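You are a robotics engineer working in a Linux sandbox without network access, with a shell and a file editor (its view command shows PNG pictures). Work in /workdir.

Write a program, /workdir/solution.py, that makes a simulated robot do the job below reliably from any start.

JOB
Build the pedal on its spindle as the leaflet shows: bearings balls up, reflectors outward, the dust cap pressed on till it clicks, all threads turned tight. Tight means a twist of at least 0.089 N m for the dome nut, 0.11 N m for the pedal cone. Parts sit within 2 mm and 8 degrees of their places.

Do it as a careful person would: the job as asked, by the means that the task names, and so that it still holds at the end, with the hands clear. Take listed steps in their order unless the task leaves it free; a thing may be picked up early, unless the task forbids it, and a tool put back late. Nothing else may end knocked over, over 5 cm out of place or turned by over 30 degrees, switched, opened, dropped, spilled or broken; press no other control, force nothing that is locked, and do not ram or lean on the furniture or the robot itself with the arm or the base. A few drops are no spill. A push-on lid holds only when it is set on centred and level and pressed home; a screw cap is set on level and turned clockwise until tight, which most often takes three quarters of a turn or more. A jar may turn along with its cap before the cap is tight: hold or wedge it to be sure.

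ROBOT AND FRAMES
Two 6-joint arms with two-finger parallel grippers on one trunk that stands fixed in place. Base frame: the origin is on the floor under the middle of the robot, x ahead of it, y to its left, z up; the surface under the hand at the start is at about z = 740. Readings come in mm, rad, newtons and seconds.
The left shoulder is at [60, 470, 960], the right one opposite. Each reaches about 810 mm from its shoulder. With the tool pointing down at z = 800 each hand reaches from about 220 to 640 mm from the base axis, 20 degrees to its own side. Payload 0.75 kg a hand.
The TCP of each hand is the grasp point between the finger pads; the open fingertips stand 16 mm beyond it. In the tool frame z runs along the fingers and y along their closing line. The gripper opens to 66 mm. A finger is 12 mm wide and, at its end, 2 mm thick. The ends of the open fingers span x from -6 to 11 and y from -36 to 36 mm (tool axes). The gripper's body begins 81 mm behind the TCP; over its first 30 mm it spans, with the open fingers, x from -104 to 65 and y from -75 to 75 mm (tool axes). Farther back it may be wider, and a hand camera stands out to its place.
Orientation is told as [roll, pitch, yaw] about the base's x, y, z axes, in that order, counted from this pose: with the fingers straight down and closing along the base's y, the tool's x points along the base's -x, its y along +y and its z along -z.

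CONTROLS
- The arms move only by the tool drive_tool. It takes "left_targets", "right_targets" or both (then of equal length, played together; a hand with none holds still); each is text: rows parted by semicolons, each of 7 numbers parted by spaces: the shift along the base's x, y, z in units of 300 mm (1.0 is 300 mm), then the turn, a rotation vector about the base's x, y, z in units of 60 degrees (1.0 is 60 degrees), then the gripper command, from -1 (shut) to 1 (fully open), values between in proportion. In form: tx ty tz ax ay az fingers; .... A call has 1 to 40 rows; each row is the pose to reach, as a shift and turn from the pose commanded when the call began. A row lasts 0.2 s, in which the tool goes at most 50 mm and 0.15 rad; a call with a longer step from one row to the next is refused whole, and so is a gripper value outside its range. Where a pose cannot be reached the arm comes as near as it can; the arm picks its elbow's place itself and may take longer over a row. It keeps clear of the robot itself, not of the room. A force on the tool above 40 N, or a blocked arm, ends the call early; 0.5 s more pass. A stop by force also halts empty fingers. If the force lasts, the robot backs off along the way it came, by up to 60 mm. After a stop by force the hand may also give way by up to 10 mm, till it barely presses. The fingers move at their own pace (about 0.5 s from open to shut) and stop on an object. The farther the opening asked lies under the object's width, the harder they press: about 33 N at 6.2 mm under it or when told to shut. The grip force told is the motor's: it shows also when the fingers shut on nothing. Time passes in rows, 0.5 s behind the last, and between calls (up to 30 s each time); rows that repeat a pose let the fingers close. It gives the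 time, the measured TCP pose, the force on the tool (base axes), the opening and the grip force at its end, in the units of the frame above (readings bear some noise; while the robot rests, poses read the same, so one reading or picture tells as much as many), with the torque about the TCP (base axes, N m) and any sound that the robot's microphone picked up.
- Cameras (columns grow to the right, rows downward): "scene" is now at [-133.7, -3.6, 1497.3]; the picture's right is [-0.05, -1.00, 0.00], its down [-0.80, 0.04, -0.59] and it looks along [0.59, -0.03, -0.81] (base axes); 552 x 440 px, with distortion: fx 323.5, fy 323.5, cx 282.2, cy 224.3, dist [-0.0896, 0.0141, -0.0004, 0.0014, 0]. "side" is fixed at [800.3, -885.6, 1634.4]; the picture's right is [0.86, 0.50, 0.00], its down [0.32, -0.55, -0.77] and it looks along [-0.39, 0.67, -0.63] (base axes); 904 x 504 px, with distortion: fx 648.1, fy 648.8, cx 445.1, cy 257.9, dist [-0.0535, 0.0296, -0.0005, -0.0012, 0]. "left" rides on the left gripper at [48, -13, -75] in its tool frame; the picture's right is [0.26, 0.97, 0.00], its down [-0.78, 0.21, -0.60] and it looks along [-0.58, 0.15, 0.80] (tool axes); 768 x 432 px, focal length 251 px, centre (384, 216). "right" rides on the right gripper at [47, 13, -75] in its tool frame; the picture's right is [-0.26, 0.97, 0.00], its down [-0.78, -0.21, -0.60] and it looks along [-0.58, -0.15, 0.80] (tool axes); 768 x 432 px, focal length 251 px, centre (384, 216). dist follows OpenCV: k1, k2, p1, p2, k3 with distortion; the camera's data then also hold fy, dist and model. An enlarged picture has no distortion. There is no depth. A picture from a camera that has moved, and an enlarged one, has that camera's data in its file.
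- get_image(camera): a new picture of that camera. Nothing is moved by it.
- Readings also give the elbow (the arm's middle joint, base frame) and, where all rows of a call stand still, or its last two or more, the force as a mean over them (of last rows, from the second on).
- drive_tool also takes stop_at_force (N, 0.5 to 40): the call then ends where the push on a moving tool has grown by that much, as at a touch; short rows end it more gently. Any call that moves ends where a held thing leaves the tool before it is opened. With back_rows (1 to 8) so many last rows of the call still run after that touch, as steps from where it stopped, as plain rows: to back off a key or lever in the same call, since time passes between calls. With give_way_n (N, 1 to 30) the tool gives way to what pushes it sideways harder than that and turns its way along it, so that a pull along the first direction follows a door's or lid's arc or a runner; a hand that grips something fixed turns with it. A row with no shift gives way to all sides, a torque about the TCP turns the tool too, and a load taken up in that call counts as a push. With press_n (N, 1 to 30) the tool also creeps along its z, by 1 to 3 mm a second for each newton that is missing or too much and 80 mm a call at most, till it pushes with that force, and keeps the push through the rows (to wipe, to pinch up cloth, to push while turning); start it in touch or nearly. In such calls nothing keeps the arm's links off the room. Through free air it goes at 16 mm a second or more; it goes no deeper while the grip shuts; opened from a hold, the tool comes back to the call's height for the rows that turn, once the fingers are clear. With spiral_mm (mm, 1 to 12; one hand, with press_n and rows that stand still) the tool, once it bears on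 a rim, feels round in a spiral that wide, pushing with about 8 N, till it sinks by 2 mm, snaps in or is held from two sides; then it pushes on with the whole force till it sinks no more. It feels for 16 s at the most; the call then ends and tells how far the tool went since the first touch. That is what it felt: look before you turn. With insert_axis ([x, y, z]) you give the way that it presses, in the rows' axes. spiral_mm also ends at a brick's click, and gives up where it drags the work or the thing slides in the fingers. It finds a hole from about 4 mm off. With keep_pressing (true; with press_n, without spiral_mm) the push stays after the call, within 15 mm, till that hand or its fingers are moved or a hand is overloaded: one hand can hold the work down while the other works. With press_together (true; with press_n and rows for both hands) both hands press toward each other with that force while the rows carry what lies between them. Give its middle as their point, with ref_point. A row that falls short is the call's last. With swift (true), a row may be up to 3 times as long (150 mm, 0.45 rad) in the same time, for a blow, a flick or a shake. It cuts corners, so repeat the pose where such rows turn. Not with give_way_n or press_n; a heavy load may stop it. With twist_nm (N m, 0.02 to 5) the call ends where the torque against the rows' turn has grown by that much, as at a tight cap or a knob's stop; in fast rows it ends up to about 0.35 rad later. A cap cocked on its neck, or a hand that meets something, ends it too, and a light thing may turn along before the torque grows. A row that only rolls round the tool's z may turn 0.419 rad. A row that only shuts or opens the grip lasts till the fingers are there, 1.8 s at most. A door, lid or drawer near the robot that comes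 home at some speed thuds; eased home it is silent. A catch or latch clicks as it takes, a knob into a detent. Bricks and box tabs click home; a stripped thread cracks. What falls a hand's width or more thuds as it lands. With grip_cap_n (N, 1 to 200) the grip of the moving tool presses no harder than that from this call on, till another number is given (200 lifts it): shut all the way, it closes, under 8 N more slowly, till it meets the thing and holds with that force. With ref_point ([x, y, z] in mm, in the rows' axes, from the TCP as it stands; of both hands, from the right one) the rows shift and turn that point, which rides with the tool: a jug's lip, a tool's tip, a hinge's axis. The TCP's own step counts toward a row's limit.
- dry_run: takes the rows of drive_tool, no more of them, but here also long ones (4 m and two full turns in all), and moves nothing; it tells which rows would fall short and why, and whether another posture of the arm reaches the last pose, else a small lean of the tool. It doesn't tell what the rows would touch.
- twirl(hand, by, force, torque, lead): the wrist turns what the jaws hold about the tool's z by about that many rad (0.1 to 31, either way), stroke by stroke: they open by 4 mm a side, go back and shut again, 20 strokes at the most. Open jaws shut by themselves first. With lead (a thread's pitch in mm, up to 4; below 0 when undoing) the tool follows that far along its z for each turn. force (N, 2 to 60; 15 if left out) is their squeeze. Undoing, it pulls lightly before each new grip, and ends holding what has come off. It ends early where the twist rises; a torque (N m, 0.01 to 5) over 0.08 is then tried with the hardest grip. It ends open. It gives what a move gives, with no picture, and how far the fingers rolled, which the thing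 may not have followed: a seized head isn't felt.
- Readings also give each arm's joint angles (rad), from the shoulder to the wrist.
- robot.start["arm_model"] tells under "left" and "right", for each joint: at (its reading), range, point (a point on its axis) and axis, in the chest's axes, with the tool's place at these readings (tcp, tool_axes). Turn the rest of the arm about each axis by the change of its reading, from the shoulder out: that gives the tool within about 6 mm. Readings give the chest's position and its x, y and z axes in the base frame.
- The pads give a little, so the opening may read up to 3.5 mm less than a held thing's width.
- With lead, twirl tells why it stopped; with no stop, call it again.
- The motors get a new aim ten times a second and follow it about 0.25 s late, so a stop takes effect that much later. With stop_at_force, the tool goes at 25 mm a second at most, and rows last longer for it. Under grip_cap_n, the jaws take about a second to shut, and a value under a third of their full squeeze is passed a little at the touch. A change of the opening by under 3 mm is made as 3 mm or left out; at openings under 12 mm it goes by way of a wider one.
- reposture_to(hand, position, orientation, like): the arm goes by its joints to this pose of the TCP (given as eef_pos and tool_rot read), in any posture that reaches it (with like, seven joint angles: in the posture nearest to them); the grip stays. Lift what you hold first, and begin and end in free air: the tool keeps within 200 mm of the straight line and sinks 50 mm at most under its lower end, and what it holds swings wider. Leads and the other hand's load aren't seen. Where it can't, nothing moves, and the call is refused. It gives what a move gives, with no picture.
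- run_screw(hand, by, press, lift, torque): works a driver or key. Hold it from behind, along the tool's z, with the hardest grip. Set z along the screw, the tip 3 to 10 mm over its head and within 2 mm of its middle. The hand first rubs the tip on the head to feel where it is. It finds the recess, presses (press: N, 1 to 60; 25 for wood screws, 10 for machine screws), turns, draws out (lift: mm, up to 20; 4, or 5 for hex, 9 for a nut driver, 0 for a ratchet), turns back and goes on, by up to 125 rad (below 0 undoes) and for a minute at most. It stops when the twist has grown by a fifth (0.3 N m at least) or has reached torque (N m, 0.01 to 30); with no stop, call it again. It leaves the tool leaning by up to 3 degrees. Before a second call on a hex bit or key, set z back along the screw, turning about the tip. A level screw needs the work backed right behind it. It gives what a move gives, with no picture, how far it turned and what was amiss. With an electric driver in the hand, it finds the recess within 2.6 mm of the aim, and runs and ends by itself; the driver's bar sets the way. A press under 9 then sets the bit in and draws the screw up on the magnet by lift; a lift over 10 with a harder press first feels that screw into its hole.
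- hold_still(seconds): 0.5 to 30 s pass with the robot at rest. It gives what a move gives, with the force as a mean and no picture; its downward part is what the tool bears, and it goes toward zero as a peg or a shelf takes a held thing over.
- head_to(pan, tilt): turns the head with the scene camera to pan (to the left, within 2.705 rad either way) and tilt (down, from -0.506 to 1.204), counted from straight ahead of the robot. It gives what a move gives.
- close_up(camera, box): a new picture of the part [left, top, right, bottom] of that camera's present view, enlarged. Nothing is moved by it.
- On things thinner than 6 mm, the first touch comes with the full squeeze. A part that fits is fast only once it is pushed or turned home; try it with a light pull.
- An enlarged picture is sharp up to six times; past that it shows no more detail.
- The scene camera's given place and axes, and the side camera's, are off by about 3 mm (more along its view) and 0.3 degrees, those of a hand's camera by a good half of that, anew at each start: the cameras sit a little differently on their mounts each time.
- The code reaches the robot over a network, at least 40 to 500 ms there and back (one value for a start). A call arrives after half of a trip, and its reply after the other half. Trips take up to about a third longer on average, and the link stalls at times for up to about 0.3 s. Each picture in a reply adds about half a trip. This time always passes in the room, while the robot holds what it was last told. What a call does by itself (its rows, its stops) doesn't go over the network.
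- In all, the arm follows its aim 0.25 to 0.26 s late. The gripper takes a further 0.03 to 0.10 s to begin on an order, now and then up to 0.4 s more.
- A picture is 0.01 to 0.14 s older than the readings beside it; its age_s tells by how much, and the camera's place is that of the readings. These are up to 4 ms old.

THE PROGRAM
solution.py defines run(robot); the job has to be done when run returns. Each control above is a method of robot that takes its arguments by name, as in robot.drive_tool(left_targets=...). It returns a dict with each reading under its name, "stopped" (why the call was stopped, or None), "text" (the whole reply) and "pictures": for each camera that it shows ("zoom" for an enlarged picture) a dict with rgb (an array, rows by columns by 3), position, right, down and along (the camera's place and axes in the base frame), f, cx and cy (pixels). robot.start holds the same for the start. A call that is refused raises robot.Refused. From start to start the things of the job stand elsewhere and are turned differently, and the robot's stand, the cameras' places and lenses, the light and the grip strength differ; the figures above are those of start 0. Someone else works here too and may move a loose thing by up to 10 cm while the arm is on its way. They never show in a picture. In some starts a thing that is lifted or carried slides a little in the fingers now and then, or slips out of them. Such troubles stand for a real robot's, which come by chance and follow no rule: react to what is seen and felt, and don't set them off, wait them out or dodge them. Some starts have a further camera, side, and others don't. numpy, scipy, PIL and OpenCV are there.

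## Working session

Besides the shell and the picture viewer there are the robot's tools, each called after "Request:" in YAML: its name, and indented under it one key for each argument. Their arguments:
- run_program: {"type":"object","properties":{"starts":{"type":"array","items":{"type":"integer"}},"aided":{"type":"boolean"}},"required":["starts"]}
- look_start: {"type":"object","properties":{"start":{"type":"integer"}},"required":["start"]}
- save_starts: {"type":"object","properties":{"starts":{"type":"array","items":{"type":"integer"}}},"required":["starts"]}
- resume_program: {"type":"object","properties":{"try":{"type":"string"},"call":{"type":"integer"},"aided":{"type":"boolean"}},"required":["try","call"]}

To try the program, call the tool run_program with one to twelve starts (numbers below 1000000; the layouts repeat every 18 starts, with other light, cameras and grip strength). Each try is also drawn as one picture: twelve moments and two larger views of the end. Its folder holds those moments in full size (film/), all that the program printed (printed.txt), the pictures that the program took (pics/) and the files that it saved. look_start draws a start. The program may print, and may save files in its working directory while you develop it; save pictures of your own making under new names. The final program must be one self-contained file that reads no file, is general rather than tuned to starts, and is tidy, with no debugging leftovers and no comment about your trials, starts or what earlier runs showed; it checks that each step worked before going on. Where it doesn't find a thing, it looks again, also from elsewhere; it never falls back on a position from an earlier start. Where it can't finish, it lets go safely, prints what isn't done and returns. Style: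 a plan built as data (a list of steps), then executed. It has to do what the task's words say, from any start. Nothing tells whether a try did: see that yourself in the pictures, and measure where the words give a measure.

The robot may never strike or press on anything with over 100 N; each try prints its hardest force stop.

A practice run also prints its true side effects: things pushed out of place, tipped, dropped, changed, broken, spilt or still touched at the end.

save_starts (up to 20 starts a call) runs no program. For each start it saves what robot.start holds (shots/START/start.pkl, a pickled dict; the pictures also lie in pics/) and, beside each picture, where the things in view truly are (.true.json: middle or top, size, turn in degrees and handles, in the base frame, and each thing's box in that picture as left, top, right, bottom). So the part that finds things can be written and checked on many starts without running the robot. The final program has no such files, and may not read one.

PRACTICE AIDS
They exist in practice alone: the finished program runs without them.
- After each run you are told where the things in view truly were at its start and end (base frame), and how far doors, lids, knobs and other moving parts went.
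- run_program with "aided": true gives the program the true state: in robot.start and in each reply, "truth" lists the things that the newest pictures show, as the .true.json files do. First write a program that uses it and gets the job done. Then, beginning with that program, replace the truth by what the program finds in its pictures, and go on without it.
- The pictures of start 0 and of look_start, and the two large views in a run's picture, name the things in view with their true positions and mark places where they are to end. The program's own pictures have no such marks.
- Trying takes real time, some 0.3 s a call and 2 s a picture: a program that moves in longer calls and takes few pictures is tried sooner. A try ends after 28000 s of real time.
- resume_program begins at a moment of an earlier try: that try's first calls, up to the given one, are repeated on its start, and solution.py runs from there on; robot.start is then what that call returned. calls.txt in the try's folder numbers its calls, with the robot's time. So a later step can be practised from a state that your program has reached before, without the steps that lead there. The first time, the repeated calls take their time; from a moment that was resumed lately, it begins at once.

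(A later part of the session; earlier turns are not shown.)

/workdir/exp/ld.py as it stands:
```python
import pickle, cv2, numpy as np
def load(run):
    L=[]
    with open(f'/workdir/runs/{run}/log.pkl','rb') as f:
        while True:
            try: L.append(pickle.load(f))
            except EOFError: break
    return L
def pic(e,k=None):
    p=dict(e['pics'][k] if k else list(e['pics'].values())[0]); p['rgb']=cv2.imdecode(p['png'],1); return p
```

```bash
cd /workdir && cat src/50_bench.py src/60_planning.py
```

```text
# ---------------------------------------------------------------- what is on the table

WORK_AREA = np.vstack([(470, 0, TABLE) + box(500, 1000, 0), (850, 0, TABLE + 270)])
FOUND = 0.42


class Bench:
    """What is known of the things on the table, and the looking that keeps it true."""

    def __init__(self, robot):
        self.robot = robot
        self.arms = [Arm(robot, name) for name in ("left", "right")]
        self.lens = Picture(robot.start["pictures"]["scene"])
        self.ground, self.furniture, self.parts = Ground(), [Body(platform_shape(), pose())], []
        self.head = self.jig = self.foreign = None

    @property
    def fitted(self):
        return [part for part in self.parts if part.seat is not None]

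    def bodies(self, *without):
        """Everything that stands on the table."""
        left_out = [*without, *(arm.part for arm in self.arms)]
        return [body for body in (self.jig, *self.ground.mats, *self.furniture, *self.parts) if body and body not in left_out]

    def glance(self, points):
        """The head camera's enlarged view of these points."""
        return Sight([enlarged(self.robot, "scene", self.lens, carry(inverse(self.head), points))], self.head)

    def survey(self):
        for arm in self.arms:
            arm.go_home()
        for pan, tilt in ((0.0, 0.92), (0.2, 0.82), (-0.2, 1.0)):
            self.robot.head_to(pan=pan, tilt=tilt)
            self.head = Picture(self.robot.get_image(camera="scene")["pictures"]["scene"]).told
            if self.find_landmarks():
                break
        else:
            raise Trouble("the jig and the two mats were not all found")
        for mat in self.ground.mats:
            sight = self.glance(carry(mat.pose, box(MAT[0] + 150, MAT[1] + 200, 90)))
            for kind, posts in dict(KIT)[mat.shape]:
                part = Part(kind.shape, mat.pose, name=kind.name, kind=kind, perches=[mat.pose @ pose(post) for post in posts])
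                self.seek(part, sight)
                self.parts.append(part)
        self.foreign = KDTree(Finder(self.glance(WORK_AREA), self.ground, self.bodies(*self.furniture)).foreign())

    def find_landmarks(self):
        """Finds the jig, the mats and the leaflet, and by them corrects the head camera's pose."""
        whole, found, plain_mat = self.glance(WORK_AREA), [], mat_shape([], [])
        for shape, period in ((JIG.shape, HALF), (plain_mat, HALF), (plain_mat, HALF), (leaflet_shape(), WHOLE)):
            found.append(Finder(whole, Ground(), self.furniture + found).find(shape, period))
        if min(body.support for body in found) < 0.15:
            return False
        for k, shapes in enumerate(([JIG.shape], dict(KIT), dict(KIT))):
            finder = Finder(self.glance(found[k].surroundings(25)), Ground(), self.furniture)
            options = [finder.refine(shape, found[k].pose @ upright(0, 0, 0, yaw), 3) for shape in shapes for yaw in (0, HALF)]
            found[k] = max(options, key=lambda body: body.support)
            whole.pictures.append(finder.picture)
        found, whole.spread = [body.moved(spread=doubt(5, 0, 0, 2)) for body in found], doubt(3, 4, 0.3, 0.3)
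        fit([whole], found, self.furniture, (6, 4, 3, 3))
        jig, *mats, leaflet = (body.moved() for body in found)
        if min(body.support for body in (jig, *mats)) < 0.5 or mats[0].shape is mats[1].shape:
            return False
        self.head, self.ground, self.jig = whole.pose, Ground(mats), Part(jig.shape, jig.pose, name=JIG.name, kind=JIG)
        self.furniture.append(leaflet)
        return True

    def match(self, part, sight):
        """The best match for the part in a picture."""
        finder, kind = Finder(sight, self.ground, self.bodies(part)), part.kind
        best = finder.find(kind.shape, kind.period, (), part.perches)
        if best.support < 0.55 and kind.sides:
            best = finder.find(kind.shape, kind.period, kind.sides, part.perches)
        return best

    def seek(self, part, sight):
        """Finds a part with the head camera: in this picture, else anywhere on the table."""
        areas = sorted(itertools.product((310, 560), (-400, -135, 135, 400), (TABLE,)), key=lambda middle: norm(middle - part.place))
        best = None
        for sight in itertools.chain([sight], (self.glance(middle + box(330, 350, 40)) for middle in areas)):
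            body = self.match(part, sight)
            if 0.25 < body.support < 0.55:
                body = self.match(part, self.glance(body.surroundings(20)))
            best = body if best is None or body.support > best.support else best
            if best.support > FOUND:
                break
        if best.support < 0.33:
            raise Trouble(f"the {part.name} was not found")
        part.adopt(best)

    def seek_jig(self):
        """Finds the jig anew with the head camera; what is fitted goes with it."""
        finder = Finder(self.glance(self.jig.surroundings(130)), Ground(), self.furniture)
        rough = finder.find(JIG.shape, HALF)
        finder = Finder(self.glance(rough.surroundings(25)), Ground(), self.furniture)
        turned = HALF * round((yaw_of(self.jig.pose) - yaw_of(rough.pose)) / HALF)
        best = max((finder.refine(JIG.shape, rough.pose @ upright(0, 0, 0, turned + yaw), 2) for yaw in (0, HALF)), key=lambda body: body.support)
        if best.support < 0.3:
            raise Trouble("the jig was not found")
        self.jig.pose = upright(*best.place[:2], TABLE, yaw_of(best.pose))
        for part in self.fitted:
            part.pose = self.jig.pose @ part.seat

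    def guide(self, step):
        """What the step's part goes on."""
        return min((part for part in self.fitted if part.kind is step.guide), key=lambda part: abs(part.seat[0, 3] - step.x), default=self.jig)

    def landmark_near(self, point):
        return min([self.jig, *self.ground.mats], key=lambda body: body.gap(point[None])[0])

    def look(self, arm, anchor, close=None):
        """Takes a picture and a close one of these points, and finds by the anchor where the hand is."""
        if arm.mount is arm.told_mount and not arm.load:
            arm.align_camera()
        sight, bodies = arm.sight([arm.picture()]), self.bodies()
        expected = sight.pose
        sight.spread = 2 * sight.spread
        if settle_on(sight, [anchor], sight, bodies) < 0.45:
            sight.pose = expected
        if close is not None:
            sight.pictures.append(arm.picture(carry(expected @ inverse(sight.pose), close)))
        aids = [body.moved(spread=doubt(1.5, 0.2, 0, 0.4)) for body in [self.jig, *self.ground.mats] if body is not anchor]
        aids += [part.moved(spread=doubt(0.3, 0.15, 0.2, 1)) for part in self.fitted if anchor is self.jig]
        covariance = fit([sight], [anchor, *aids], bodies, (6, 3, 3), {sight: expected})[sight]
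        if anchor.support > 0.45:
            hand = sight.pose @ inverse(arm.mount)
            arm.linkage.learn(arm.told, hand, doubt_at(covariance, hand[:3, 3] - sight.pose[:3, 3]))
        sight.pose, sight.spread = arm.hand @ arm.mount, None
        return sight

    def refit(self, sight, part, spread, turns=1):
        """The part as it best fits the close picture; several turns of it may be tried."""
        sight, middle = replace(sight, pictures=sight.pictures[-1:]), pose(part.shape.bounds[0])
        starts = [part.pose @ middle @ upright(0, 0, 0, k * part.kind.period / turns) @ inverse(middle) for k in range(turns)]
        best = max((part.moved(start, spread) for start in starts), key=lambda body: settle_on(sight, [body], body, self.bodies(part)))
        best.spread = fit([sight], [best], self.bodies(part), (3,), {best: part.pose} if turns == 1 else None)[best]
        return best

    def study(self, arm, part, afresh):
        """Looks at a part on the table from the hand, and corrects its pose."""
        if part is self.jig:
            self.look(arm, part)
            return
        sight = self.look(arm, self.landmark_near(part.place), part.surroundings(14 if afresh else 7))
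        best = self.refit(sight, part, part.spread + doubt(2.5, 0.7, 0.4, 3 * bool(part.kind.period)), 4 if afresh and part.kind.period else 1)
        if best.support < 0.55 and afresh:
            best = max(best, self.match(part, sight), key=lambda body: body.support)
        if best.support < FOUND:
            raise Trouble(f"the {part.name} is not where it was")
        part.adopt(best)


# ---------------------------------------------------------------- planning moves

PLAY = 8.0      # the fingers open this much wider than a part


class Room:
    """Tells how near a hand comes to the things about it."""

    def __init__(self, bench, *without):
        self.ground, self.bodies = bench.ground, bench.bodies(*without)
        self.clouds = [body.cloud for body in self.bodies]
        self.boxes = np.array([(cloud.min(0), cloud.max(0)) for cloud in self.clouds])

    def gap(self, mover, enough):
        corners = mover.corners
        gap = min(enough, corners[:, 2].min() - TABLE)
        low, high = corners.min(0) - gap, corners.max(0) + gap
        for k in np.flatnonzero(np.all((self.boxes[:, 0] < high) & (self.boxes[:, 1] > low), axis=1)):
            near = self.clouds[k][np.all((self.clouds[k] > low) & (self.clouds[k] < high), axis=1)]
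            gap = min(gap, self.bodies[k].gap(corners).min(), mover.gap(near).min(initial=gap))
        return gap

    def gaps(self, hand, opening, load=None):
        """How far the fingers with their load, and the rest of the gripper, keep from everything."""
        riders = fingers_at(opening) + ([load] if load else [])
        return min(self.gap(body.moved(hand @ body.pose), 25) for body in riders), self.gap(Body(GRIPPER, hand), 30)

    def sunk(self, hand, opening):
        """How far the hand must rise for its fingertips to clear the ground as they shut."""
        tips = carry(hand, [(x, y, FINGER_TIP) for x in (-2, 9) for half in (opening / 2 + 2, (opening - PLAY) / 2) for y in (-half, half)])
        return max(0, (self.ground.height(tips) + 0.4 - tips[:, 2]).max())


@dataclass(eq=False)
class Move:
    """An arm takes a part and brings it to a goal."""
    grip: Grip
    hold: np.ndarray            # the hand in the part's axes
    pitch: float                # of the fingers against the part's axis
    arm: Arm = None
    goal: np.ndarray = None
    cost: float = 0.0
    final: bool = False         # whether the goal is on the pedal

    @property
    def opening(self):
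        return self.grip.width + PLAY


@cache
def holds(kind):
    """The moves, as yet without arm or goal, in which the hand itself clears the part."""
    found = []
    for grip, pitch in itertools.product(kind.grips, np.arange(-100, 101, 10) * DEG):
        pad = (0.5 if kind.threaded and not pitch else 3.5 + 3 * np.sin(2 * pitch), 0, 12.5)
        for yaw in grip.phase + np.arange(0, WHOLE - 0.01, grip.period or 15 * DEG):
            hold = pose(grip.point, tool_axes(yaw, pitch)) @ inverse(pose(pad))
            cloud = carry(inverse(hold), kind.shape.cloud)
            if GRIPPER.gap(cloud).min() > 3 and all(finger.gap(cloud).min() > 1.5 for finger in fingers_at(grip.width + PLAY)):
                found.append(Move(grip, hold, pitch))
    return found


def slant(hand):
    """A cost for a hand that leans, above all with its camera low."""
    return 2.5 * np.arccos(min(1, -hand[2, 2])) ** 2 + 2 * min(0, hand[2, 0]) ** 2


def cheapest(moves, risk):
    """The move whose cost and risk are least together, or None. Risks take time to reckon."""
    best = None
    for move in sorted(moves, key=lambda option: option.cost):
        if move.cost >= (best.cost - 0.3 if best else np.inf):
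            break
        move.cost += risk(move)
        if move.cost < (best.cost if best else np.inf):
            best = move
    return best


class Planner:
    """Chooses the arm, the hold and the goal for one part."""

    def __init__(self, bench, part):
        self.bench, self.part, self.kind, self.room = bench, part, part.kind, Room(bench, part)
        self.known = {}

    def remembered(self, function, hand, *more):
        key = (function, np.int32(np.round(hand * 20)).tobytes(), more)
            self.known[key] = function(hand, *more)

    def effort(self, arm, hand):
        return self.remembered(arm.linkage.strain, hand) + slant(hand)

    def risk(self, hands, opening):
        """A cost for the tightest of these poses. A fingertip may just touch what is under it."""
        worst = 0
        for hand in hands:
            fingers, gripper = self.remembered(self.room.gaps, raised(hand, 2), opening)
            if fingers < 0.8 or gripper < 5:
                return np.inf
            worst = max(worst, 5 * np.exp(-fingers / 0.8) * (fingers < 2.3) + 6 * np.exp(-gripper / 6))
        wider = self.remembered(self.room.gaps, raised(hands[0], 2), opening + 5)[0]
        return worst + 0.4 * max(0, 2 - wider)

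    def risk_on_table(self, move, frame):
        hand = frame @ move.hold
        return self.risk([hand @ pose((0, 0, -back)) for back in (0, 20, 45, 70)] + [raised(hand, 35)], move.opening)

    def takings(self, frame):
        """The moves, as yet without a goal, that take the part from this pose."""
        for move in holds(self.kind):
            hand = frame @ move.hold
            short = self.room.sunk(hand, move.opening) / -hand[2, 2] if hand[2, 2] < -0.4 else np.inf
            for arm in self.bench.arms if short <= move.grip.slack else []:
                cost = self.effort(arm, hand) + move.grip.cost + 0.2 * short
                if cost < np.inf:
                    yield replace(move, hold=move.hold @ pose((0, 0, -short)), arm=arm, cost=cost)

    def fitting(self, frame, seat, depth):
        """The best move from this pose straight on to the seat, which lies so deep under its entry."""
        period = 0 if self.kind.threaded else self.kind.period
        goals = [seat @ upright(0, 0, 0, yaw) for yaw in np.arange(0, WHOLE - 0.01, period or 30 * DEG)]
        moves = [replace(move, goal=goal, final=True, cost=move.cost + 1.5 * self.effort(move.arm, raised(goal @ move.hold, depth + 6)))
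                 for move in self.takings(frame) if move.grip.fits and abs(move.pitch) < (0.01 if self.kind.threaded else 1.3) for goal in goals]

        def risk(move):
            hands = [raised(move.goal @ move.hold, height) for height in (min(depth, self.kind.drop), 8 + depth / 2, 8 + depth)]
            return self.risk_on_table(move, frame) + self.risk(hands, move.opening)

        return cheapest(moves, risk)

    def free_spots(self, count=8):
        """Places well apart where the part may be put down, those that both arms reach best first."""
        radius = norm(self.kind.shape.corners[:, :2], axis=1).max()
        spots = np.mgrid[240:640:12, -450:450:12, TABLE:TABLE + 1].reshape(3, -1).T
        clear = KDTree(np.vstack(self.room.clouds)[:, :2]).query(spots[:, :2])[0] - radius
        spots = spots[(clear > 20) & (clear < 70) & (self.bench.foreign.query(spots)[0] > radius + 45)]
        farthest = np.max([norm(spots - arm.linkage.shoulder, axis=1) for arm in self.bench.arms], axis=0)
        chosen = []
        for spot in spots[np.argsort(farthest + 0.5 * norm(spots - self.part.place, axis=1))]:
            if len(chosen) < count and all(norm(spot - other) > 70 for other in chosen):
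                chosen.append(spot)
        return chosen

    def put_at(self, move, spot, axes, onward):
        """The move with a goal on the table."""
        goal = self.remembered(self.resting, pose(spot, axes))
        effort = self.effort(move.arm, goal @ move.hold)
        drop = self.room.sunk(goal @ move.hold, move.opening) if effort < np.inf else 0
        return replace(move, goal=raised(goal, drop), final=False, cost=move.cost + effort + onward + 0.2 * drop)

    def resting(self, frame):
        return self.room.ground.rested(self.kind.shape, frame[:3, :3], frame[None, :3, 3])[0]

    def standings(self, moves, onward):
        """These moves, with goals at which the part is left upright; onward lists spots and their costs."""
        for move, (spot, cost), azimuth in itertools.product(moves, onward, np.arange(12) * WHOLE / 12):
            tilt = np.clip(move.pitch - np.clip(move.pitch, -0.35, 0.35), -self.kind.tip, self.kind.tip)
            yield self.put_at(move, spot, tool_axes(azimuth, move.pitch - tilt) @ move.hold[:3, :3].T, cost + tilt ** 2)

    def safe_takings(self, frame):
        """The best taking for each arm, grip and pitch."""
        groups = {}
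        for move in self.takings(frame):
            groups.setdefault((move.arm, move.grip, move.pitch), []).append(move)
        return list(filter(None, (cheapest(group, lambda move: self.risk_on_table(move, frame)) for group in groups.values())))

    def next_move(self, seat, depth):
        """Straight on to the pedal if that can be done well, else to a better place on the table."""
        frame = self.part.pose
        direct = self.fitting(frame, seat, depth)
        if direct and direct.cost < 7:
            return direct
        spots, takings = self.free_spots(), self.safe_takings(frame)
        sequels = [(spot, self.fitting(self.resting(pose(spot)), seat, depth)) for spot in spots]
        onward = [(spot, sequel.cost + 2) for spot, sequel in sequels if sequel]
        relay = cheapest(self.standings(takings, onward), lambda move: self.risk_on_table(move, move.goal))
        if not direct and not relay:
            raise Trouble(f"no way to take the {self.part.name} was found")
        return min(filter(None, (direct, relay)), key=lambda move: move.cost)

    def towing(self):
        """A straight slide of the jig to where the arms work better on it, or None."""
        jig, arms = self.part, self.bench.arms
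        ways = np.mgrid[-250:101:10, -200:201:10, 0:1].reshape(3, -1).T.astype(float)
        studs = carry(jig.pose, [(-STUD_OFFSET, 0, 0), (STUD_OFFSET, 0, 0)]) + ways[:, None]
        left, right = (np.maximum(norm((studs - arm.linkage.shoulder)[..., :2], axis=2).max(1) - 560, 0) for arm in arms)
        costs = np.minimum(4 * right + 0.6 * left, 4 * left + 0.6 * right + 50) + 0.1 * norm(ways, axis=1) + 25 * ways.any(1)
        base = jig.cloud[jig.cloud[:, 2] < TABLE + 1][::2, :2]
        things = KDTree(np.vstack(self.room.clouds)[:, :2])
        at_first = things.query(base)[0].min()
        for way in ways[np.argsort(costs)]:
            length = norm(way)
            if not length:
                return None
            if self.bench.foreign.query(np.c_[base + way[:2], np.full(len(base), TABLE)])[0].min() > 15 and all(
                    things.query(base + way[:2] * gone / length)[0].min() > min(16, at_first - 1 + gone / 15) for gone in np.arange(length, 0, -12)):
                goal = shifted(jig.pose, way)
                moves = [replace(move, goal=goal, cost=move.cost + self.effort(move.arm, goal @ move.hold)
                                 - 3 * abs((goal @ move.hold)[:3, 1] @ way) / length) for move in self.takings(jig.pose)]
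                move = cheapest(moves, lambda option: self.risk_on_table(option, jig.pose) + self.risk_on_table(option, option.goal))
                if move:
                    return move
        return None
```

```bash
cd /workdir && cat src/70_skills.py src/80_plan.py exp/trace.py exp/e10.py exp/harness.py exp/ed.py exp/calls.py build.sh
```

```text
# ---------------------------------------------------------------- handling parts

class Worker:
    """Carries out moves, looking as it goes."""

    def __init__(self, bench):
        self.bench, self.robot = bench, bench.robot
        self.arm = bench.arms[0]

    @staticmethod
    def expect(stopped):
        if stopped:
            raise Trouble(stopped)

    def travel(self, goal):
        """A quick move to the goal by the lowest way that keeps clear of everything."""
        arm, room = self.arm, Room(self.bench)
        ends, routes = (arm.hand, goal), []

        def margin(q):
            hand = arm.linkage.real(arm.linkage.forward(q))
            wanted = min(20, *(0.4 * norm(difference(hand, end) * [1, 1, 0.5, 80, 80, 80]) for end in ends))
            return min(room.gaps(hand, max(arm.gap, arm.opening), arm.load)) - wanted

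        for level, inward in itertools.product(np.r_[0, min(end[2, 3] for end in ends) + 20:1030:25], (0, 60)):
            vias = [shifted(end, (-inward * (end[0, 3] > 380), 0, max(0, level - end[2, 3]))) for end in ends]
            path = arm.route(*[via for via, end in zip(vias, ends) if norm(via - end) > 1], goal)
            routes.append((min(map(margin, path[:-2]), default=0), path))
            if routes[-1][0] >= 0:
                break
        self.expect(arm.follow(max(routes, key=lambda route: route[0])[1]))

    def park(self):
        if norm(self.arm.hand - self.arm.home) > 60:
            self.travel(self.arm.home)

    def use(self, arm):
        if arm is not self.arm:
            self.park()
        self.arm = arm

    def approach(self, part, plan):
        """Brings a hand before the part, and plans anew until the part lies as the plan took it to."""
        for _ in range(4):
            move, planned = plan(), part.corners
            self.use(move.arm)
            self.arm.opening = move.opening + 12
            self.travel(part.pose @ move.hold @ pose((0, 0, -65)))
            self.bench.study(self.arm, part, afresh=True)
            if KDTree(planned).query(part.corners)[0].max() < 4 and norm(planned - part.corners, axis=1).max() < 8:
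                return move
        raise Trouble(f"the {part.name} could not be made out")

    def grasp(self, part, move):
        arm = self.arm
        arm.opening = move.opening
        for back in (20, 0):
            self.expect(arm.glide(part.pose @ move.hold @ pose((0, 0, -back - 2)), 10))
            self.bench.study(arm, part, afresh=False)
            arm.settle(part.pose @ move.hold @ pose((0, 0, -back)), across=1.5 if back else 0.8, up=4 if back else 0.5, tilt=2 if back else 1)
        self.expect(arm.set_fingers(move.grip.width - 9))
        if not -3.5 < arm.gap - move.grip.width < 1.5:
            raise Trouble(f"the fingers missed the {part.name}")

    def pick(self, part, move):
        self.grasp(part, move)
        arm = self.arm
        held = inverse(arm.hand) @ part.pose @ pose(move.grip.point, move.hold[:3, :3])
        held = pose(held[:3, 3] * (1, 0, 1), swung(held, 1, (0, 1, 0))[:3, :3]) @ inverse(pose(move.grip.point, move.hold[:3, :3]))
        arm.part, arm.load = part, part.moved(held)
        self.expect(arm.glide(raised(arm.hand, 30), 5, free=False))
        self.check_load(move)

    def check_load(self, move, sight=None):
        """Finds how the part sits between the fingers. They keep it centred, but it may slide and tip."""
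        arm, load = self.arm, self.arm.load
        if arm.gap < move.grip.width - 3.5:
            raise Trouble(f"the {load.name} left the fingers")
        picture = sight.pictures[-1] if sight else arm.picture(carry(arm.hand, load.surroundings(8)))
        pinch = carry(load.pose, move.grip.point)
        play = np.diag(np.array([1.0, 0.15, 1.0, 0.5 * DEG, 3 * DEG, 0.4 * DEG]) ** 2)
        for doubtful in (1, 9):
            body = load.moved(spread=doubtful * doubt_at(play, load.place - pinch))
            if settle_on(Sight([picture], arm.mount), [body], body, fingers_at(arm.gap)) > 0.5:
                break
        if body.support < 0.35:
            raise Trouble(f"the {load.name} does not sit right in the fingers")
        load.pose, load.support = body.pose, body.support

    def release(self, move):
        arm = self.arm
        if arm.part:
            arm.part.pose, arm.part.spread = arm.hand @ arm.load.pose, doubt(2, 2, 3, 3)
        arm.part = arm.load = None
        arm.set_fingers(move.opening)

    def withdraw(self, distance=45):
        self.expect(self.arm.glide(self.arm.hand @ pose((0, 0, -distance)), 9))

    def put_down(self, part, move):
        arm, bench = self.arm, self.bench
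        self.travel(raised(move.goal @ inverse(arm.load.pose), 25))
        bench.look(arm, bench.landmark_near(move.goal[:3, 3]))
        self.check_load(move)
        arm.settle(raised(move.goal @ inverse(arm.load.pose), 12), across=3, up=2, tilt=1.5)
        self.expect(arm.glide(move.goal @ inverse(arm.load.pose), 3, free=False))
        self.release(move)
        self.withdraw(65)
        part.pose = bench.ground.rested(part.shape, swung(move.goal, 2, UP)[:3, :3], part.middle[None])[0]
        part.spread, part.perches = doubt(5, 0, 0, 5 * bool(part.kind.period)), []
        bench.study(arm, part, afresh=True)

    def tow(self, move):
        """Slides the jig along the table by its collar."""
        bench, jig = self.bench, self.bench.jig
        self.grasp(jig, self.approach(jig, lambda: move))
        arm = self.arm
        start, hold = arm.hand, inverse(jig.pose) @ arm.hand
        for _ in range(14):
            way = (move.goal @ hold - arm.hand)[:3, 3] * (1, 1, 0)
            if norm(way) < 8 or arm.gap < 15:
                break
            goal = pose([*(arm.hand[:2, 3] + unit(way)[:2] * min(40, norm(way))), start[2, 3]], start[:3, :3])
            arm.glide(goal, 6, free=False, push=10 * unit(way) + 6 * UP)
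        arm.settle(pose([*arm.hand[:2, 3], start[2, 3]], start[:3, :3]), across=5, up=3, tilt=3, tries=2)
        self.release(move)
        moved = arm.hand @ inverse(hold)
        jig.pose = upright(*moved[:2, 3], TABLE, yaw_of(moved))
        self.withdraw(100)
        self.park()
        bench.seek_jig()

    def inspect(self, move, step):
        """Looks at the held part and at what it goes on, and returns its seat as seen now."""
        arm, bench = self.arm, self.bench
        held = arm.load.moved(arm.hand @ arm.load.pose)
        sight = bench.look(arm, bench.jig, np.vstack([held.surroundings(6), around(held.place - 8 * UP, 20)]))
        self.check_load(move, sight)
        guide = bench.guide(step)
        if guide is bench.jig:
            return move.goal
        nominal = bench.jig.pose @ guide.seat
        last, guide.pose = guide.pose, nominal
        seen = bench.refit(sight, guide, doubt(0.5, 0.15, 0.2, 2))
        guide.pose = seen.pose if seen.support > 0.5 else last
        return guide.pose @ inverse(nominal) @ move.goal

    def engage(self, move, step):
        """Brings the held part's hole over the spindle or stud, and on to it."""
        arm = self.arm
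        self.travel(raised(move.goal, step.depth + 22) @ inverse(arm.load.pose))
        seat = self.inspect(move, step)
        for _ in range(8):
            for again in range(4):
                entry = raised(seat, step.depth) @ inverse(arm.load.pose)
                above = arm.swung_up(entry, arm.load.place, 2.5)
                if norm(arm.miss(above, arm.load.place)[:3]) > 5:
                    self.expect(arm.glide(raised(above, 1)))
                if arm.settle(above, arm.load.place, step.aim * (1 + 0.3 * again)) and again:
                    break
                seat = self.inspect(move, step)
            bite = min(5, step.depth)
            self.expect(arm.dip(arm.load.place, (arm.hand @ arm.load.pose - seat)[2, 3] - step.depth + bite))
            seat = self.inspect(move, step)
            miss = (arm.hand @ arm.load.pose - seat)[:3, 3]
            if norm(miss[:2]) < 1.6 and (miss[2] < step.depth - 2 or step.kind.threaded):
                return seat
            self.expect(arm.glide(raised(arm.hand, bite + 3), free=False))
        raise Trouble(f"the {step.kind.name} would not go on")

    def lower(self, move, step, seat):
        """Takes the part down as near to its seat as the hand can go."""
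        arm, room = self.arm, Room(self.bench)
        for _ in range(8):
            hand = seat @ inverse(arm.load.pose)
            drop = next((height for height in np.arange(0, 22, 0.5) if np.all(np.array(room.gaps(raised(hand, height), arm.gap)) > (0.5, 5))), 22)
            height = (arm.hand @ arm.load.pose - seat)[2, 3]
            if height < drop + 1.3:
                return
            self.expect(arm.glide(raised(hand, drop if height < drop + 20 else drop + 9), 4, free=False))
            seat = self.inspect(move, step)
        raise Trouble(f"the {step.kind.name} would not go down")

    def check_seat(self, part, move):
        """Looks whether the released part sits where it should."""
        bench = self.bench
        part.pose = move.goal
        sight = bench.look(self.arm, bench.jig, part.surroundings(12))
        seen = bench.refit(sight, part, doubt(0.7, 2, 2, 4 * bool(part.kind.period)), 4 if part.kind is NUT else 1)
        miss, part.pose, part.support = difference(seen.pose, move.goal), seen.pose, seen.support
        if seen.support < 0.4 or norm(miss[:3]) > 1.8 or norm(miss[3:5]) > 5 * DEG:
            raise Trouble(f"the {part.name} is not in its seat")
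        part.pose = move.goal
        part.seat = inverse(bench.jig.pose) @ move.goal

    def slip_on(self, part, move, step):
        self.lower(move, step, self.engage(move, step))
        self.release(move)
        self.withdraw(25)
        self.check_seat(part, move)

    def screw_on(self, part, move, step):
        self.engage(move, step)

    def press_on(self, part, move, step):
        self.engage(move, step)


# ---------------------------------------------------------------- the plan

@dataclass
class Step:
    title: str
    kind: Kind
    action: object
    x: float                # the part's seat on the jig: along it,
    z: float                # and above the table
    entry: float            # the height at which the part meets its spindle, stud or slot
    aim: float              # how near it must be aimed there
    guide: Kind = JIG       # what it goes on
    twist: float = 0.0      # N m

    @property
    def depth(self):
        return self.entry - self.z

    @property
    def seat(self):
        return upright(self.x, 0, self.z, HALF * (self.x < 0))


SPINDLE_TOP, STUD_TOP, BLOCK_TOP = 129.0, 122.6, 111.0
PLAN = [
    Step("seal", SEAL, Worker.slip_on, 0, 33.7, SPINDLE_TOP, 0.7),
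    Step("inner bearing", BEARING, Worker.slip_on, 0, 36.7, SPINDLE_TOP, 0.7),
    Step("studded plate", STUDDED_PLATE, Worker.slip_on, 0, 42.0, SPINDLE_TOP, 0.7),
    Step("barrel", BARREL, Worker.slip_on, 0, 45.0, SPINDLE_TOP, 0.7),
    Step("first tread block", BLOCK, Worker.slip_on, 32.0, 45.0, STUD_TOP, 0.45, STUDDED_PLATE),
    Step("second tread block", BLOCK, Worker.slip_on, -32.0, 45.0, STUD_TOP, 0.45, STUDDED_PLATE),
    Step("first reflector", REFLECTOR, Worker.slip_on, 41.5, 48.0, BLOCK_TOP, 0.3, BLOCK),
    Step("second reflector", REFLECTOR, Worker.slip_on, -41.5, 48.0, BLOCK_TOP, 0.3, BLOCK),
    Step("outer plate", OUTER_PLATE, Worker.slip_on, 0, 111.0, SPINDLE_TOP, 0.5, STUDDED_PLATE),
    Step("first washer", WASHER, Worker.slip_on, 32.0, 114.0, STUD_TOP, 0.45, OUTER_PLATE),
    Step("second washer", WASHER, Worker.slip_on, -32.0, 114.0, STUD_TOP, 0.45, OUTER_PLATE),
    Step("first dome nut", NUT, Worker.screw_on, 32.0, 115.6, STUD_TOP, 0.45, OUTER_PLATE, 0.16),
    Step("second dome nut", NUT, Worker.screw_on, -32.0, 115.6, STUD_TOP, 0.45, OUTER_PLATE, 0.16),
    Step("outer bearing", BEARING, Worker.slip_on, 0, 114.0, SPINDLE_TOP, 0.5),
    Step("cone", CONE, Worker.screw_on, 0, 119.2, SPINDLE_TOP, 0.45, twist=0.2),
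    Step("dust cap", CAP, Worker.press_on, 0, 114.0, SPINDLE_TOP, 0.5),
]


def carry_out(worker, step):
    bench = worker.bench
    part = next(part for part in bench.parts if part.kind is step.kind and part.seat is None)
    for _ in range(4):
        move = worker.approach(part, lambda: Planner(bench, part).next_move(bench.jig.pose @ step.seat, step.depth))
        worker.pick(part, move)
        if move.final:
            return step.action(worker, part, move, step)
        worker.put_down(part, move)


def run(robot):
    pass

# ---- tracing (development only)
import traceback as _tb
K6=np.array([1,1,1,57.3,57.3,57.3])
def _f(v,n=1): return '['+' '.join(f'{x:.{n}f}' for x in np.ravel(v))+']'
def _hs(h): return f"lean{np.degrees(np.arccos(min(1,-h[2,2])))*(1 if h[2,0]<=0 else -1):.0f} az{np.degrees(np.arctan2(-h[0,1],h[1,1])):.0f}"
def _wrap(cls,name,before=None,after=None):
    fn=getattr(cls,name)
    def w(self,*a,**k):
        st=before(self,*a,**k) if before else None
        r=fn(self,*a,**k)
        if after: after(self,r,st,*a,**k)
        return r
    setattr(cls,name,w)
def _draw(sight,bodies,others,tag,k=-1):
    p=sight.pictures[k]; im=cv2.cvtColor(p.rgb,cv2.COLOR_RGB2BGR)
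    for b in bodies:
        for u in sight.samples(b,p,[*bodies,*others])[1]: cv2.circle(im,tuple(int(v) for v in np.round(u*16)),14,(0,255,0),-1,cv2.LINE_AA,4)
    _os.makedirs('ov',exist_ok=True); cv2.imwrite(f'ov/{Rec.n:04d}_{tag}.jpg',im,[1,80])
def _look(b,sight,h0,arm,anchor,close=None):
    say(f' look {anchor.name or "mat"} {anchor.support:.2f}',_f(difference(arm.hand,h0)*K6)); _draw(sight,[anchor],b.bodies(),'w',0)
_wrap(Bench,'look',lambda b,arm,*a,**k:arm.hand,_look)
def _refit(b,r,st,sight,part,*a,**k):
    say(f'  refit {part.name} {r.support:.2f}',_f(difference(r.pose,part.pose)*K6)); _draw(sight,[r],b.bodies(part),'r')
_wrap(Bench,'refit',None,_refit)
def _match(b,r,st,part,sight,*a,**k):
    say(f'  match {part.name} {r.support:.2f}',_f(r.place,0),f'tilt {tilt_of(r.pose)/DEG:.0f}'); _draw(sight,[r],b.bodies(part),'m'+part.name[:3])
_wrap(Bench,'match',None,_match)
_so=settle_on
def settle_on(sight,bodies,mover,others=(),**k):
    p=mover.pose; r=_so(sight,bodies,mover,others,**k)
    if norm(sight.pose[:3,3])<150:
        say(f'  inhand {getattr(mover,"name","mount")} {r:.2f}',_f(difference(mover.pose,p)*K6),'at',_f(mover.pose[:3,3])); _draw(sight,bodies,others,'h')
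    return r
def _plan(p,m,t,*a,**k):
    if m: say(f'PLAN {p.part.name}: {m.arm.name} w{m.grip.width} pitch{m.pitch/DEG:.0f} pick {_hs(p.part.pose@m.hold)} put {_hs(m.goal@m.hold)} at {_f(m.goal[:3,3],0)} final={m.final} cost {m.cost:.1f} cpu {_time.process_time()-t:.1f}')
for _n in('next_move','towing'): _wrap(Planner,_n,lambda *a,**k:_time.process_time(),_plan)
_wrap(Arm,'settle',lambda *a,**k:Rec.n,lambda arm,r,n,goal,point=(0,0,FINGER_TIP),*a,**k:say(f'  settle {Rec.n-n}',_f(arm.miss(goal,point)*K6)))
_wrap(Arm,'glide',None,lambda arm,r,n,goal,*a,**k:say('  glide',_f(arm.miss(goal,(0,0,12))*K6),'F',_f(arm.read('wrist_force'),0),arm.gap))
_wrap(Arm,'set_fingers',lambda arm,*a:arm.hand,lambda arm,r,h,o:say(f'  fingers {o:.1f} -> {arm.gap} {arm.read("gripper_force")}N',_f(difference(arm.hand,h)*K6)))
_wrap(Worker,'inspect',None,lambda w,seat,st,move,step,*a,**k:say('  >> off seat',_f(difference(w.arm.hand@w.arm.load.pose,seat)*K6),f'depth {step.depth:.1f}'))
_wrap(Worker,'travel',lambda *a:_time.process_time(),lambda w,r,t,goal:say('  travel',_f(goal[:3,3],0),'miss',_f(w.arm.miss(goal,(0,0,0))*K6,0),f'cpu {_time.process_time()-t:.1f}'))
def _trouble(self,msg): Exception.__init__(self,msg); say('TROUBLE',msg)
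Trouble.__init__=_trouble
class _P(_pickle.Pickler):
    def persistent_id(s,o):
        if isinstance(o,Rec): return 'robot'
        if isinstance(o,type) and globals().get(o.__name__) is o and o.__module__==Body.__module__: return o.__name__
        return _IDS.get(id(o))
_OBJ={n:v for n,v in list(globals().items()) if isinstance(v,Kind)}; _OBJ.update({n+'.s':v.shape for n,v in list(_OBJ.items())}); _OBJ.update({f'mat{i}':k[0] for i,k in enumerate(KIT)}); _IDS={id(v):n for n,v in _OBJ.items()}
def snapshot(worker,tag):
    lenses=[worker.bench.lens]+[a.lens for a in worker.bench.arms]
    for l in lenses: l.rgb=l.light=l.tensor=None
    with open(f'snap_{Rec.n}.pkl','wb') as f: _P(f).dump((worker,tag,Rec.n))
    say(f'===== {tag}  real {_time.time()-_T0:.0f} cpu {_time.process_time():.0f}')
def restore(robot,path):
    class U(_pickle.Unpickler):
        def persistent_load(s,n): return robot if n=='robot' else _OBJ.get(n) or globals()[n]
    worker,tag,Rec.n=U(open('/workdir/runs/'+path,'rb')).load(); return worker,tag
def run(robot):
    robot=Rec(robot); b=Bench(robot); w=Worker(b)
    try:
        b.survey(); snapshot(w,'survey')
        for k in range(3):
            m=Planner(b,b.jig).towing()
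            if not m: break
            w.tow(m); say('jig at',b.jig.place,yaw_of(b.jig.pose)/DEG)
        for k,step in enumerate(PLAN[:11]):
            snapshot(w,k); carry_out(w,step)
        snapshot(w,11)
    except Exception: say(_tb.format_exc())


# ================= development harness
import os as _os, pickle as _pickle, time as _time, sys as _sys
START = int(_os.getcwd().split('start')[-1]) if 'start' in _os.getcwd() else -1
_T0 = _time.time()
np.set_printoptions(suppress=True, linewidth=200, precision=2)
cv2.setNumThreads(1)
def say(*a):
    with open('say.txt', 'a') as f: print(f'[{Rec.n}]', *a, file=f)
class Rec:
    n = 0
    truth = []
    def __init__(s, robot):
        s._r = robot; s.start = robot.start; s.Refused = robot.Refused; s._rec('start', {}, robot.start)
    def _rec(s, name, kw, r):
        e = {k: v for k, v in r.items() if k != 'pictures'}; e.update(call=name, kw=kw, n=Rec.n, real=_time.time() - _T0, cpu=_time.process_time())
        e['pics'] = {c: {**{k: v for k, v in p.items() if k != 'rgb'}, 'png': cv2.imencode('.png', p['rgb'], [cv2.IMWRITE_PNG_COMPRESSION, 1])[1]} for c, p in r.get('pictures', {}).items()}
        if 'truth' in r: Rec.truth = r['truth']
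        with open('log.pkl', 'ab') as f: _pickle.dump(e, f)
    def __getattr__(s, name):
        def call(**kw):
            r = getattr(s._r, name)(**kw); Rec.n += 1; s._rec(name, kw, r)
            odd = [l for l in r['text'].split('\n') if not l.startswith(('left', 'right', 'time_s', 'chest', 'head', 'stops so far'))] if name not in ('get_image', 'close_up') else []
            if odd: say('  !', name, ' | '.join(odd)[:400])
            return r
        return call
def sub(f,a,b,n=1):
    f='/workdir/'+f; s=open(f).read(); assert a in s,(f,a); open(f,'w').write(s.replace(a,b,n))
def between(f,a,b,new):
    f='/workdir/'+f; s=open(f).read(); i=s.index(a); j=s.index(b,i) if b else len(s); open(f,'w').write(s[:i]+new+s[j:])
from dev import *
L=load(sys.argv[1]); a,b=int(sys.argv[2]),int(sys.argv[3]); t0=0
for e in L[a:b+1]:
    if 'time_s' not in e or e['pics'] and e['call']!='start': print(e['n'],e['call'],e['kw']); continue
    kw=dict(e['kw']); h='left' if 'left_targets' in kw or kw.get('hand')=='left' else 'right'
    rows=kw.pop(h+'_targets','0 0 0 0 0 0 0').split(';'); r=np.array(rows[-1].split(),float)*[300,300,300,60,60,60,33]+[0,0,0,0,0,0,33]
    print(e['n'],h[0],f"t{e['time_s']:.1f} n{len(rows)}",np.round(r,1),np.array(e[h+'_eef_pos']),np.round(np.array(e[h+'_tool_rot'])/DEG,1),'g',e[h+'_finger_gap'],e[h+'_gripper_force'],'F',np.round(e[h+'_wrist_force']),np.array(e[h+'_wrist_torque'])[2],kw or '',(e['stopped'] or '')[:40])
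#!/bin/bash
# build.sh            -> final solution.py ;  build.sh exp/x.py ... -> with the harness and these files appended
cd /workdir
if [ $# -eq 0 ]; then cat src/[0-9]*.py > solution.py; else (echo 'import os; os.environ["OPENBLAS_NUM_THREADS"]="1"'; cat src/[0-9]*.py exp/harness.py "$@") > solution.py; fi
python -c "import ast;ast.parse(open('/workdir/solution.py').read())" && wc -l solution.py
```

```bash
cd /workdir && cat exp/dev.py && grep -n "" runs/016_start0/say.txt | sed -n 18,110p | cut -c1-260
```

```text
import sys,glob,os,pickle,json,time
sys.path.insert(0,'/workdir/exp')
from ld import *
for _f in sorted(glob.glob('/workdir/src/[0-9]*.py')): exec(compile(open(_f).read(),_f,'exec'))
np.set_printoptions(suppress=True,linewidth=170,precision=2)
def draw(sight,bodies,k=0,others=(),scale=1,gamma=1.0):
    p=sight.pictures[k]; im=cv2.cvtColor(p.rgb,cv2.COLOR_RGB2BGR)
    if gamma!=1: im=(255*(im/255.)**gamma).astype(np.uint8)
    im=cv2.resize(im,None,fx=scale,fy=scale,interpolation=cv2.INTER_CUBIC)
    for b in bodies:
        P,px,n,w,_=sight.samples(b,p,[*bodies,*others])
        for u in px: cv2.circle(im,tuple(int(v) for v in np.round(((u+.5)*scale-.5)*16)),16,(0,255,0),-1,cv2.LINE_AA,4)
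    return im
def tile(ims,out,cols=2,labels=None):
    h=max(i.shape[0] for i in ims); w=max(i.shape[1] for i in ims); rows=(len(ims)+cols-1)//cols
    M=np.zeros((rows*h,cols*w,3),np.uint8)
    for k,i in enumerate(ims):
        i=i.copy()
        if labels: cv2.putText(i,str(labels[k]),(5,18),0,0.55,(0,255,255),1)
        M[(k//cols)*h:(k//cols)*h+i.shape[0],(k%cols)*w:(k%cols)*w+i.shape[1]]=i
    cv2.imwrite('/workdir/v/'+out+'.png',M)
def lookat(p,pose_,centre,yaw,size,res=4):
    "orthophoto of the level z=centre[2]"
    g=np.mgrid[-size[1]/2:size[1]/2:1/res,-size[0]/2:size[0]/2:1/res]
    P=carry(upright(*centre,yaw),np.dstack([g[1],-g[0],0*g[0]]))
    return cv2.cvtColor(cv2.remap(p.rgb,p.project(carry(inverse(pose_),P)).astype(np.float32),None,cv2.INTER_CUBIC),cv2.COLOR_RGB2BGR)
MOUNT={'left':np.array([[0.2559, -0.7759, -0.5766, 46.821], [0.9667, 0.2053, 0.1527, -12.9257], [-0.0001, -0.5965, 0.8026, -75.7129], [0.0, 0.0, 0.0, 1.0]]),
'right':np.array([[-0.2559, -0.7759, -0.5766, 47.4625], [0.9667, -0.2053, -0.1527, 12.1135], [0.0001, -0.5965, 0.8026, -74.6591], [0.0, 0.0, 0.0, 1.0]])}
def toolpose(st,h): return pose(st[h+'_eef_pos'],Rotation.from_euler('xyz',st[h+'_tool_rot']).as_matrix()@TOOL_DOWN)
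_FS={s:finger_shape(s) for s in(1,-1)}
def riders(h,gap,M=None): return [Body(_FS[s],inverse(MOUNT[h] if M is None else M)@pose((0,s*gap/2,0))) for s in(1,-1)]

FSH={'pedal spindle':jig_shape,'blue seal':seal_shape,'pedal bearing':bearing_shape,'studded end plate':studded_plate_shape,'pedal barrel':barrel_shape,'rubber tread block':block_shape,'amber reflector':reflector_shape,'outer end plate':outer_plate_shape,'pedal washer':washer_shape,'dome nut':nut_shape,'pedal cone':cone_shape}
def shot_truth(s):
    out={}
    for f in glob.glob(f'/workdir/shots/{s}/pics/*.true.json'):
        for t in json.load(open(f))['things']: out[(t['name'],tuple(t['centre']))]=t
    return list(out.values())
RUNS={int(os.path.basename(d).split('start')[1])%18:os.path.basename(d) for d in glob.glob('/workdir/runs/01[012]_start*')}
def hand_views(L):
    "(hand, state entry, [picture dicts]) for each arm stand"
    out=[];st=L[0]
    for e in L[1:]:
        if 'left_eef_pos' in e: st=e
        if e['pics'] and e['kw'].get('camera') in('left','right'):
            if out and out[-1][1] is st and out[-1][0]==e['kw']['camera']: out[-1][2].append(e)
            else: out.append((e['kw']['camera'],st,[e]))
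    return out
18:[12] ===== survey  real 30 cpu 15
19:[12] PLAN jig: right w21.2 pitch30 pick lean30 az93 put lean30 az93 at [301 3 740] final=False cost 1.2 cpu 0.1
20:[13]   travel [373 -100 840] miss [-2 -1 -2 -0 0 0] cpu 0.0
21:[14]   inhand mount 0.95 [-0.9 -0.3 1.0 0.0 -0.0 -0.0] at [46.6 11.8 -73.5]
22:[15]  look jig 0.81 [-3.8 5.0 -0.8 -0.7 -2.3 2.1]
23:[16]   glide [-1.1 -0.8 -1.9 -0.1 0.4 -0.1] F [-8 -9 3] 29.1
24:[17]  look jig 0.85 [-0.0 0.4 -0.4 -0.2 0.2 -0.1]
25:[17]   settle 0 [-1.1 -0.2 -3.3 0.0 0.2 -0.0]
26:[18]   glide [-0.1 -0.5 -0.7 0.1 0.1 -0.1] F [-6 -8 5] 29.1
27:[19]  look jig 0.82 [0.1 -0.2 -0.2 -0.0 -0.1 0.0]
28:[26]   settle 7 [-0.5 -0.4 -0.6 0.6 0.1 0.2]
29:[27]   fingers 12.2 -> 21.4 31.0N [-0.5 0.3 0.2 0.2 -0.0 0.2]
30:[28]   glide [2.8 -0.4 2.0 0.3 0.2 -1.3] F [-0 -18 3] 21.7
31:[29]   ! drive_tool stopped in row 7 (right hand): the held thing left the tool; the commanded pose is now the measured one
32:[29]   glide [-8.8 5.2 -1.3 0.0 1.1 -1.7] F [3 2 1] 12.1
33:[30]   settle 1 [-0.4 -0.1 -1.9 -0.1 0.0 0.1]
34:[31]   fingers 29.2 -> 29.1 0.1N [0.4 -0.4 -0.1 -0.1 -0.0 -0.1]
35:[32]   glide [-1.6 -4.8 -11.2 -1.3 0.7 -0.1] F [9 9 -6] 29.1
36:[33]   travel [300 -480 1010] miss [-2 -4 -11 1 1 -0] cpu 0.0
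37:[35] jig at [325.74 -27.88 740.  ] -84.14759776725265
38:[35] ===== 0  real 60 cpu 16
39:[35] PLAN seal: right w24.0 pitch0 pick lean-0 az55 put lean0 az66 at [326 -28 774] final=True cost 1.3 cpu 0.4
40:[36]   travel [315 -183 836] miss [-1 -4 -11 -1 1 -0] cpu 0.0
41:[38]  look mat 0.78 [0.6 0.9 0.9 0.2 -0.8 -0.0]
42:[38]   refit seal 0.84 [-0.4 0.2 -0.1 0.1 -0.1 -0.0]
43:[39]   glide [-1.3 -3.0 -9.4 -0.5 1.1 -0.3] F [2 2 5] 32.2
44:[41]  look mat 0.83 [-0.1 0.6 -0.2 0.1 -0.0 0.0]
45:[41]   refit seal 0.85 [-0.0 0.1 -0.0 0.0 -0.1 -0.0]
46:[55]   settle 14 [-2.0 -1.5 -6.8 0.8 1.8 0.1]
47:[56]   glide [-2.6 -2.7 -8.3 -0.5 1.2 -0.2] F [1 2 4] 32.2
48:[58]  look mat 0.75 [-0.3 -0.1 -0.1 -0.0 0.0 -0.1]
49:[58]   refit seal 0.84 [-0.0 -0.1 -0.2 0.0 -0.2 -0.0]
50:[72]   settle 14 [-2.2 -0.8 -7.2 0.1 0.9 0.2]
51:[73]   fingers 15.0 -> 15.2 0.0N [-0.5 -0.3 0.9 -0.4 -0.2 -0.0]
52:[73] TROUBLE the fingers missed the seal
53:[73] Traceback (most recent call last):
54:  File "solution.py", line 2013, in run
55:    snapshot(w,k); carry_out(w,step)
56:                   ~~~~~~~~~^^^^^^^^
57:  File "solution.py", line 1910, in carry_out
58:    worker.pick(part, move)
59:    ~~~~~~~~~~~^^^^^^^^^^^^
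60:  File "solution.py", line 1718, in pick
61:    self.grasp(part, move)
62:    ~~~~~~~~~~^^^^^^^^^^^^
63:  File "solution.py", line 1715, in grasp
64:    raise Trouble(f"the fingers missed the {part.name}")
65:<run_path>.Trouble: the fingers missed the seal
66:
```

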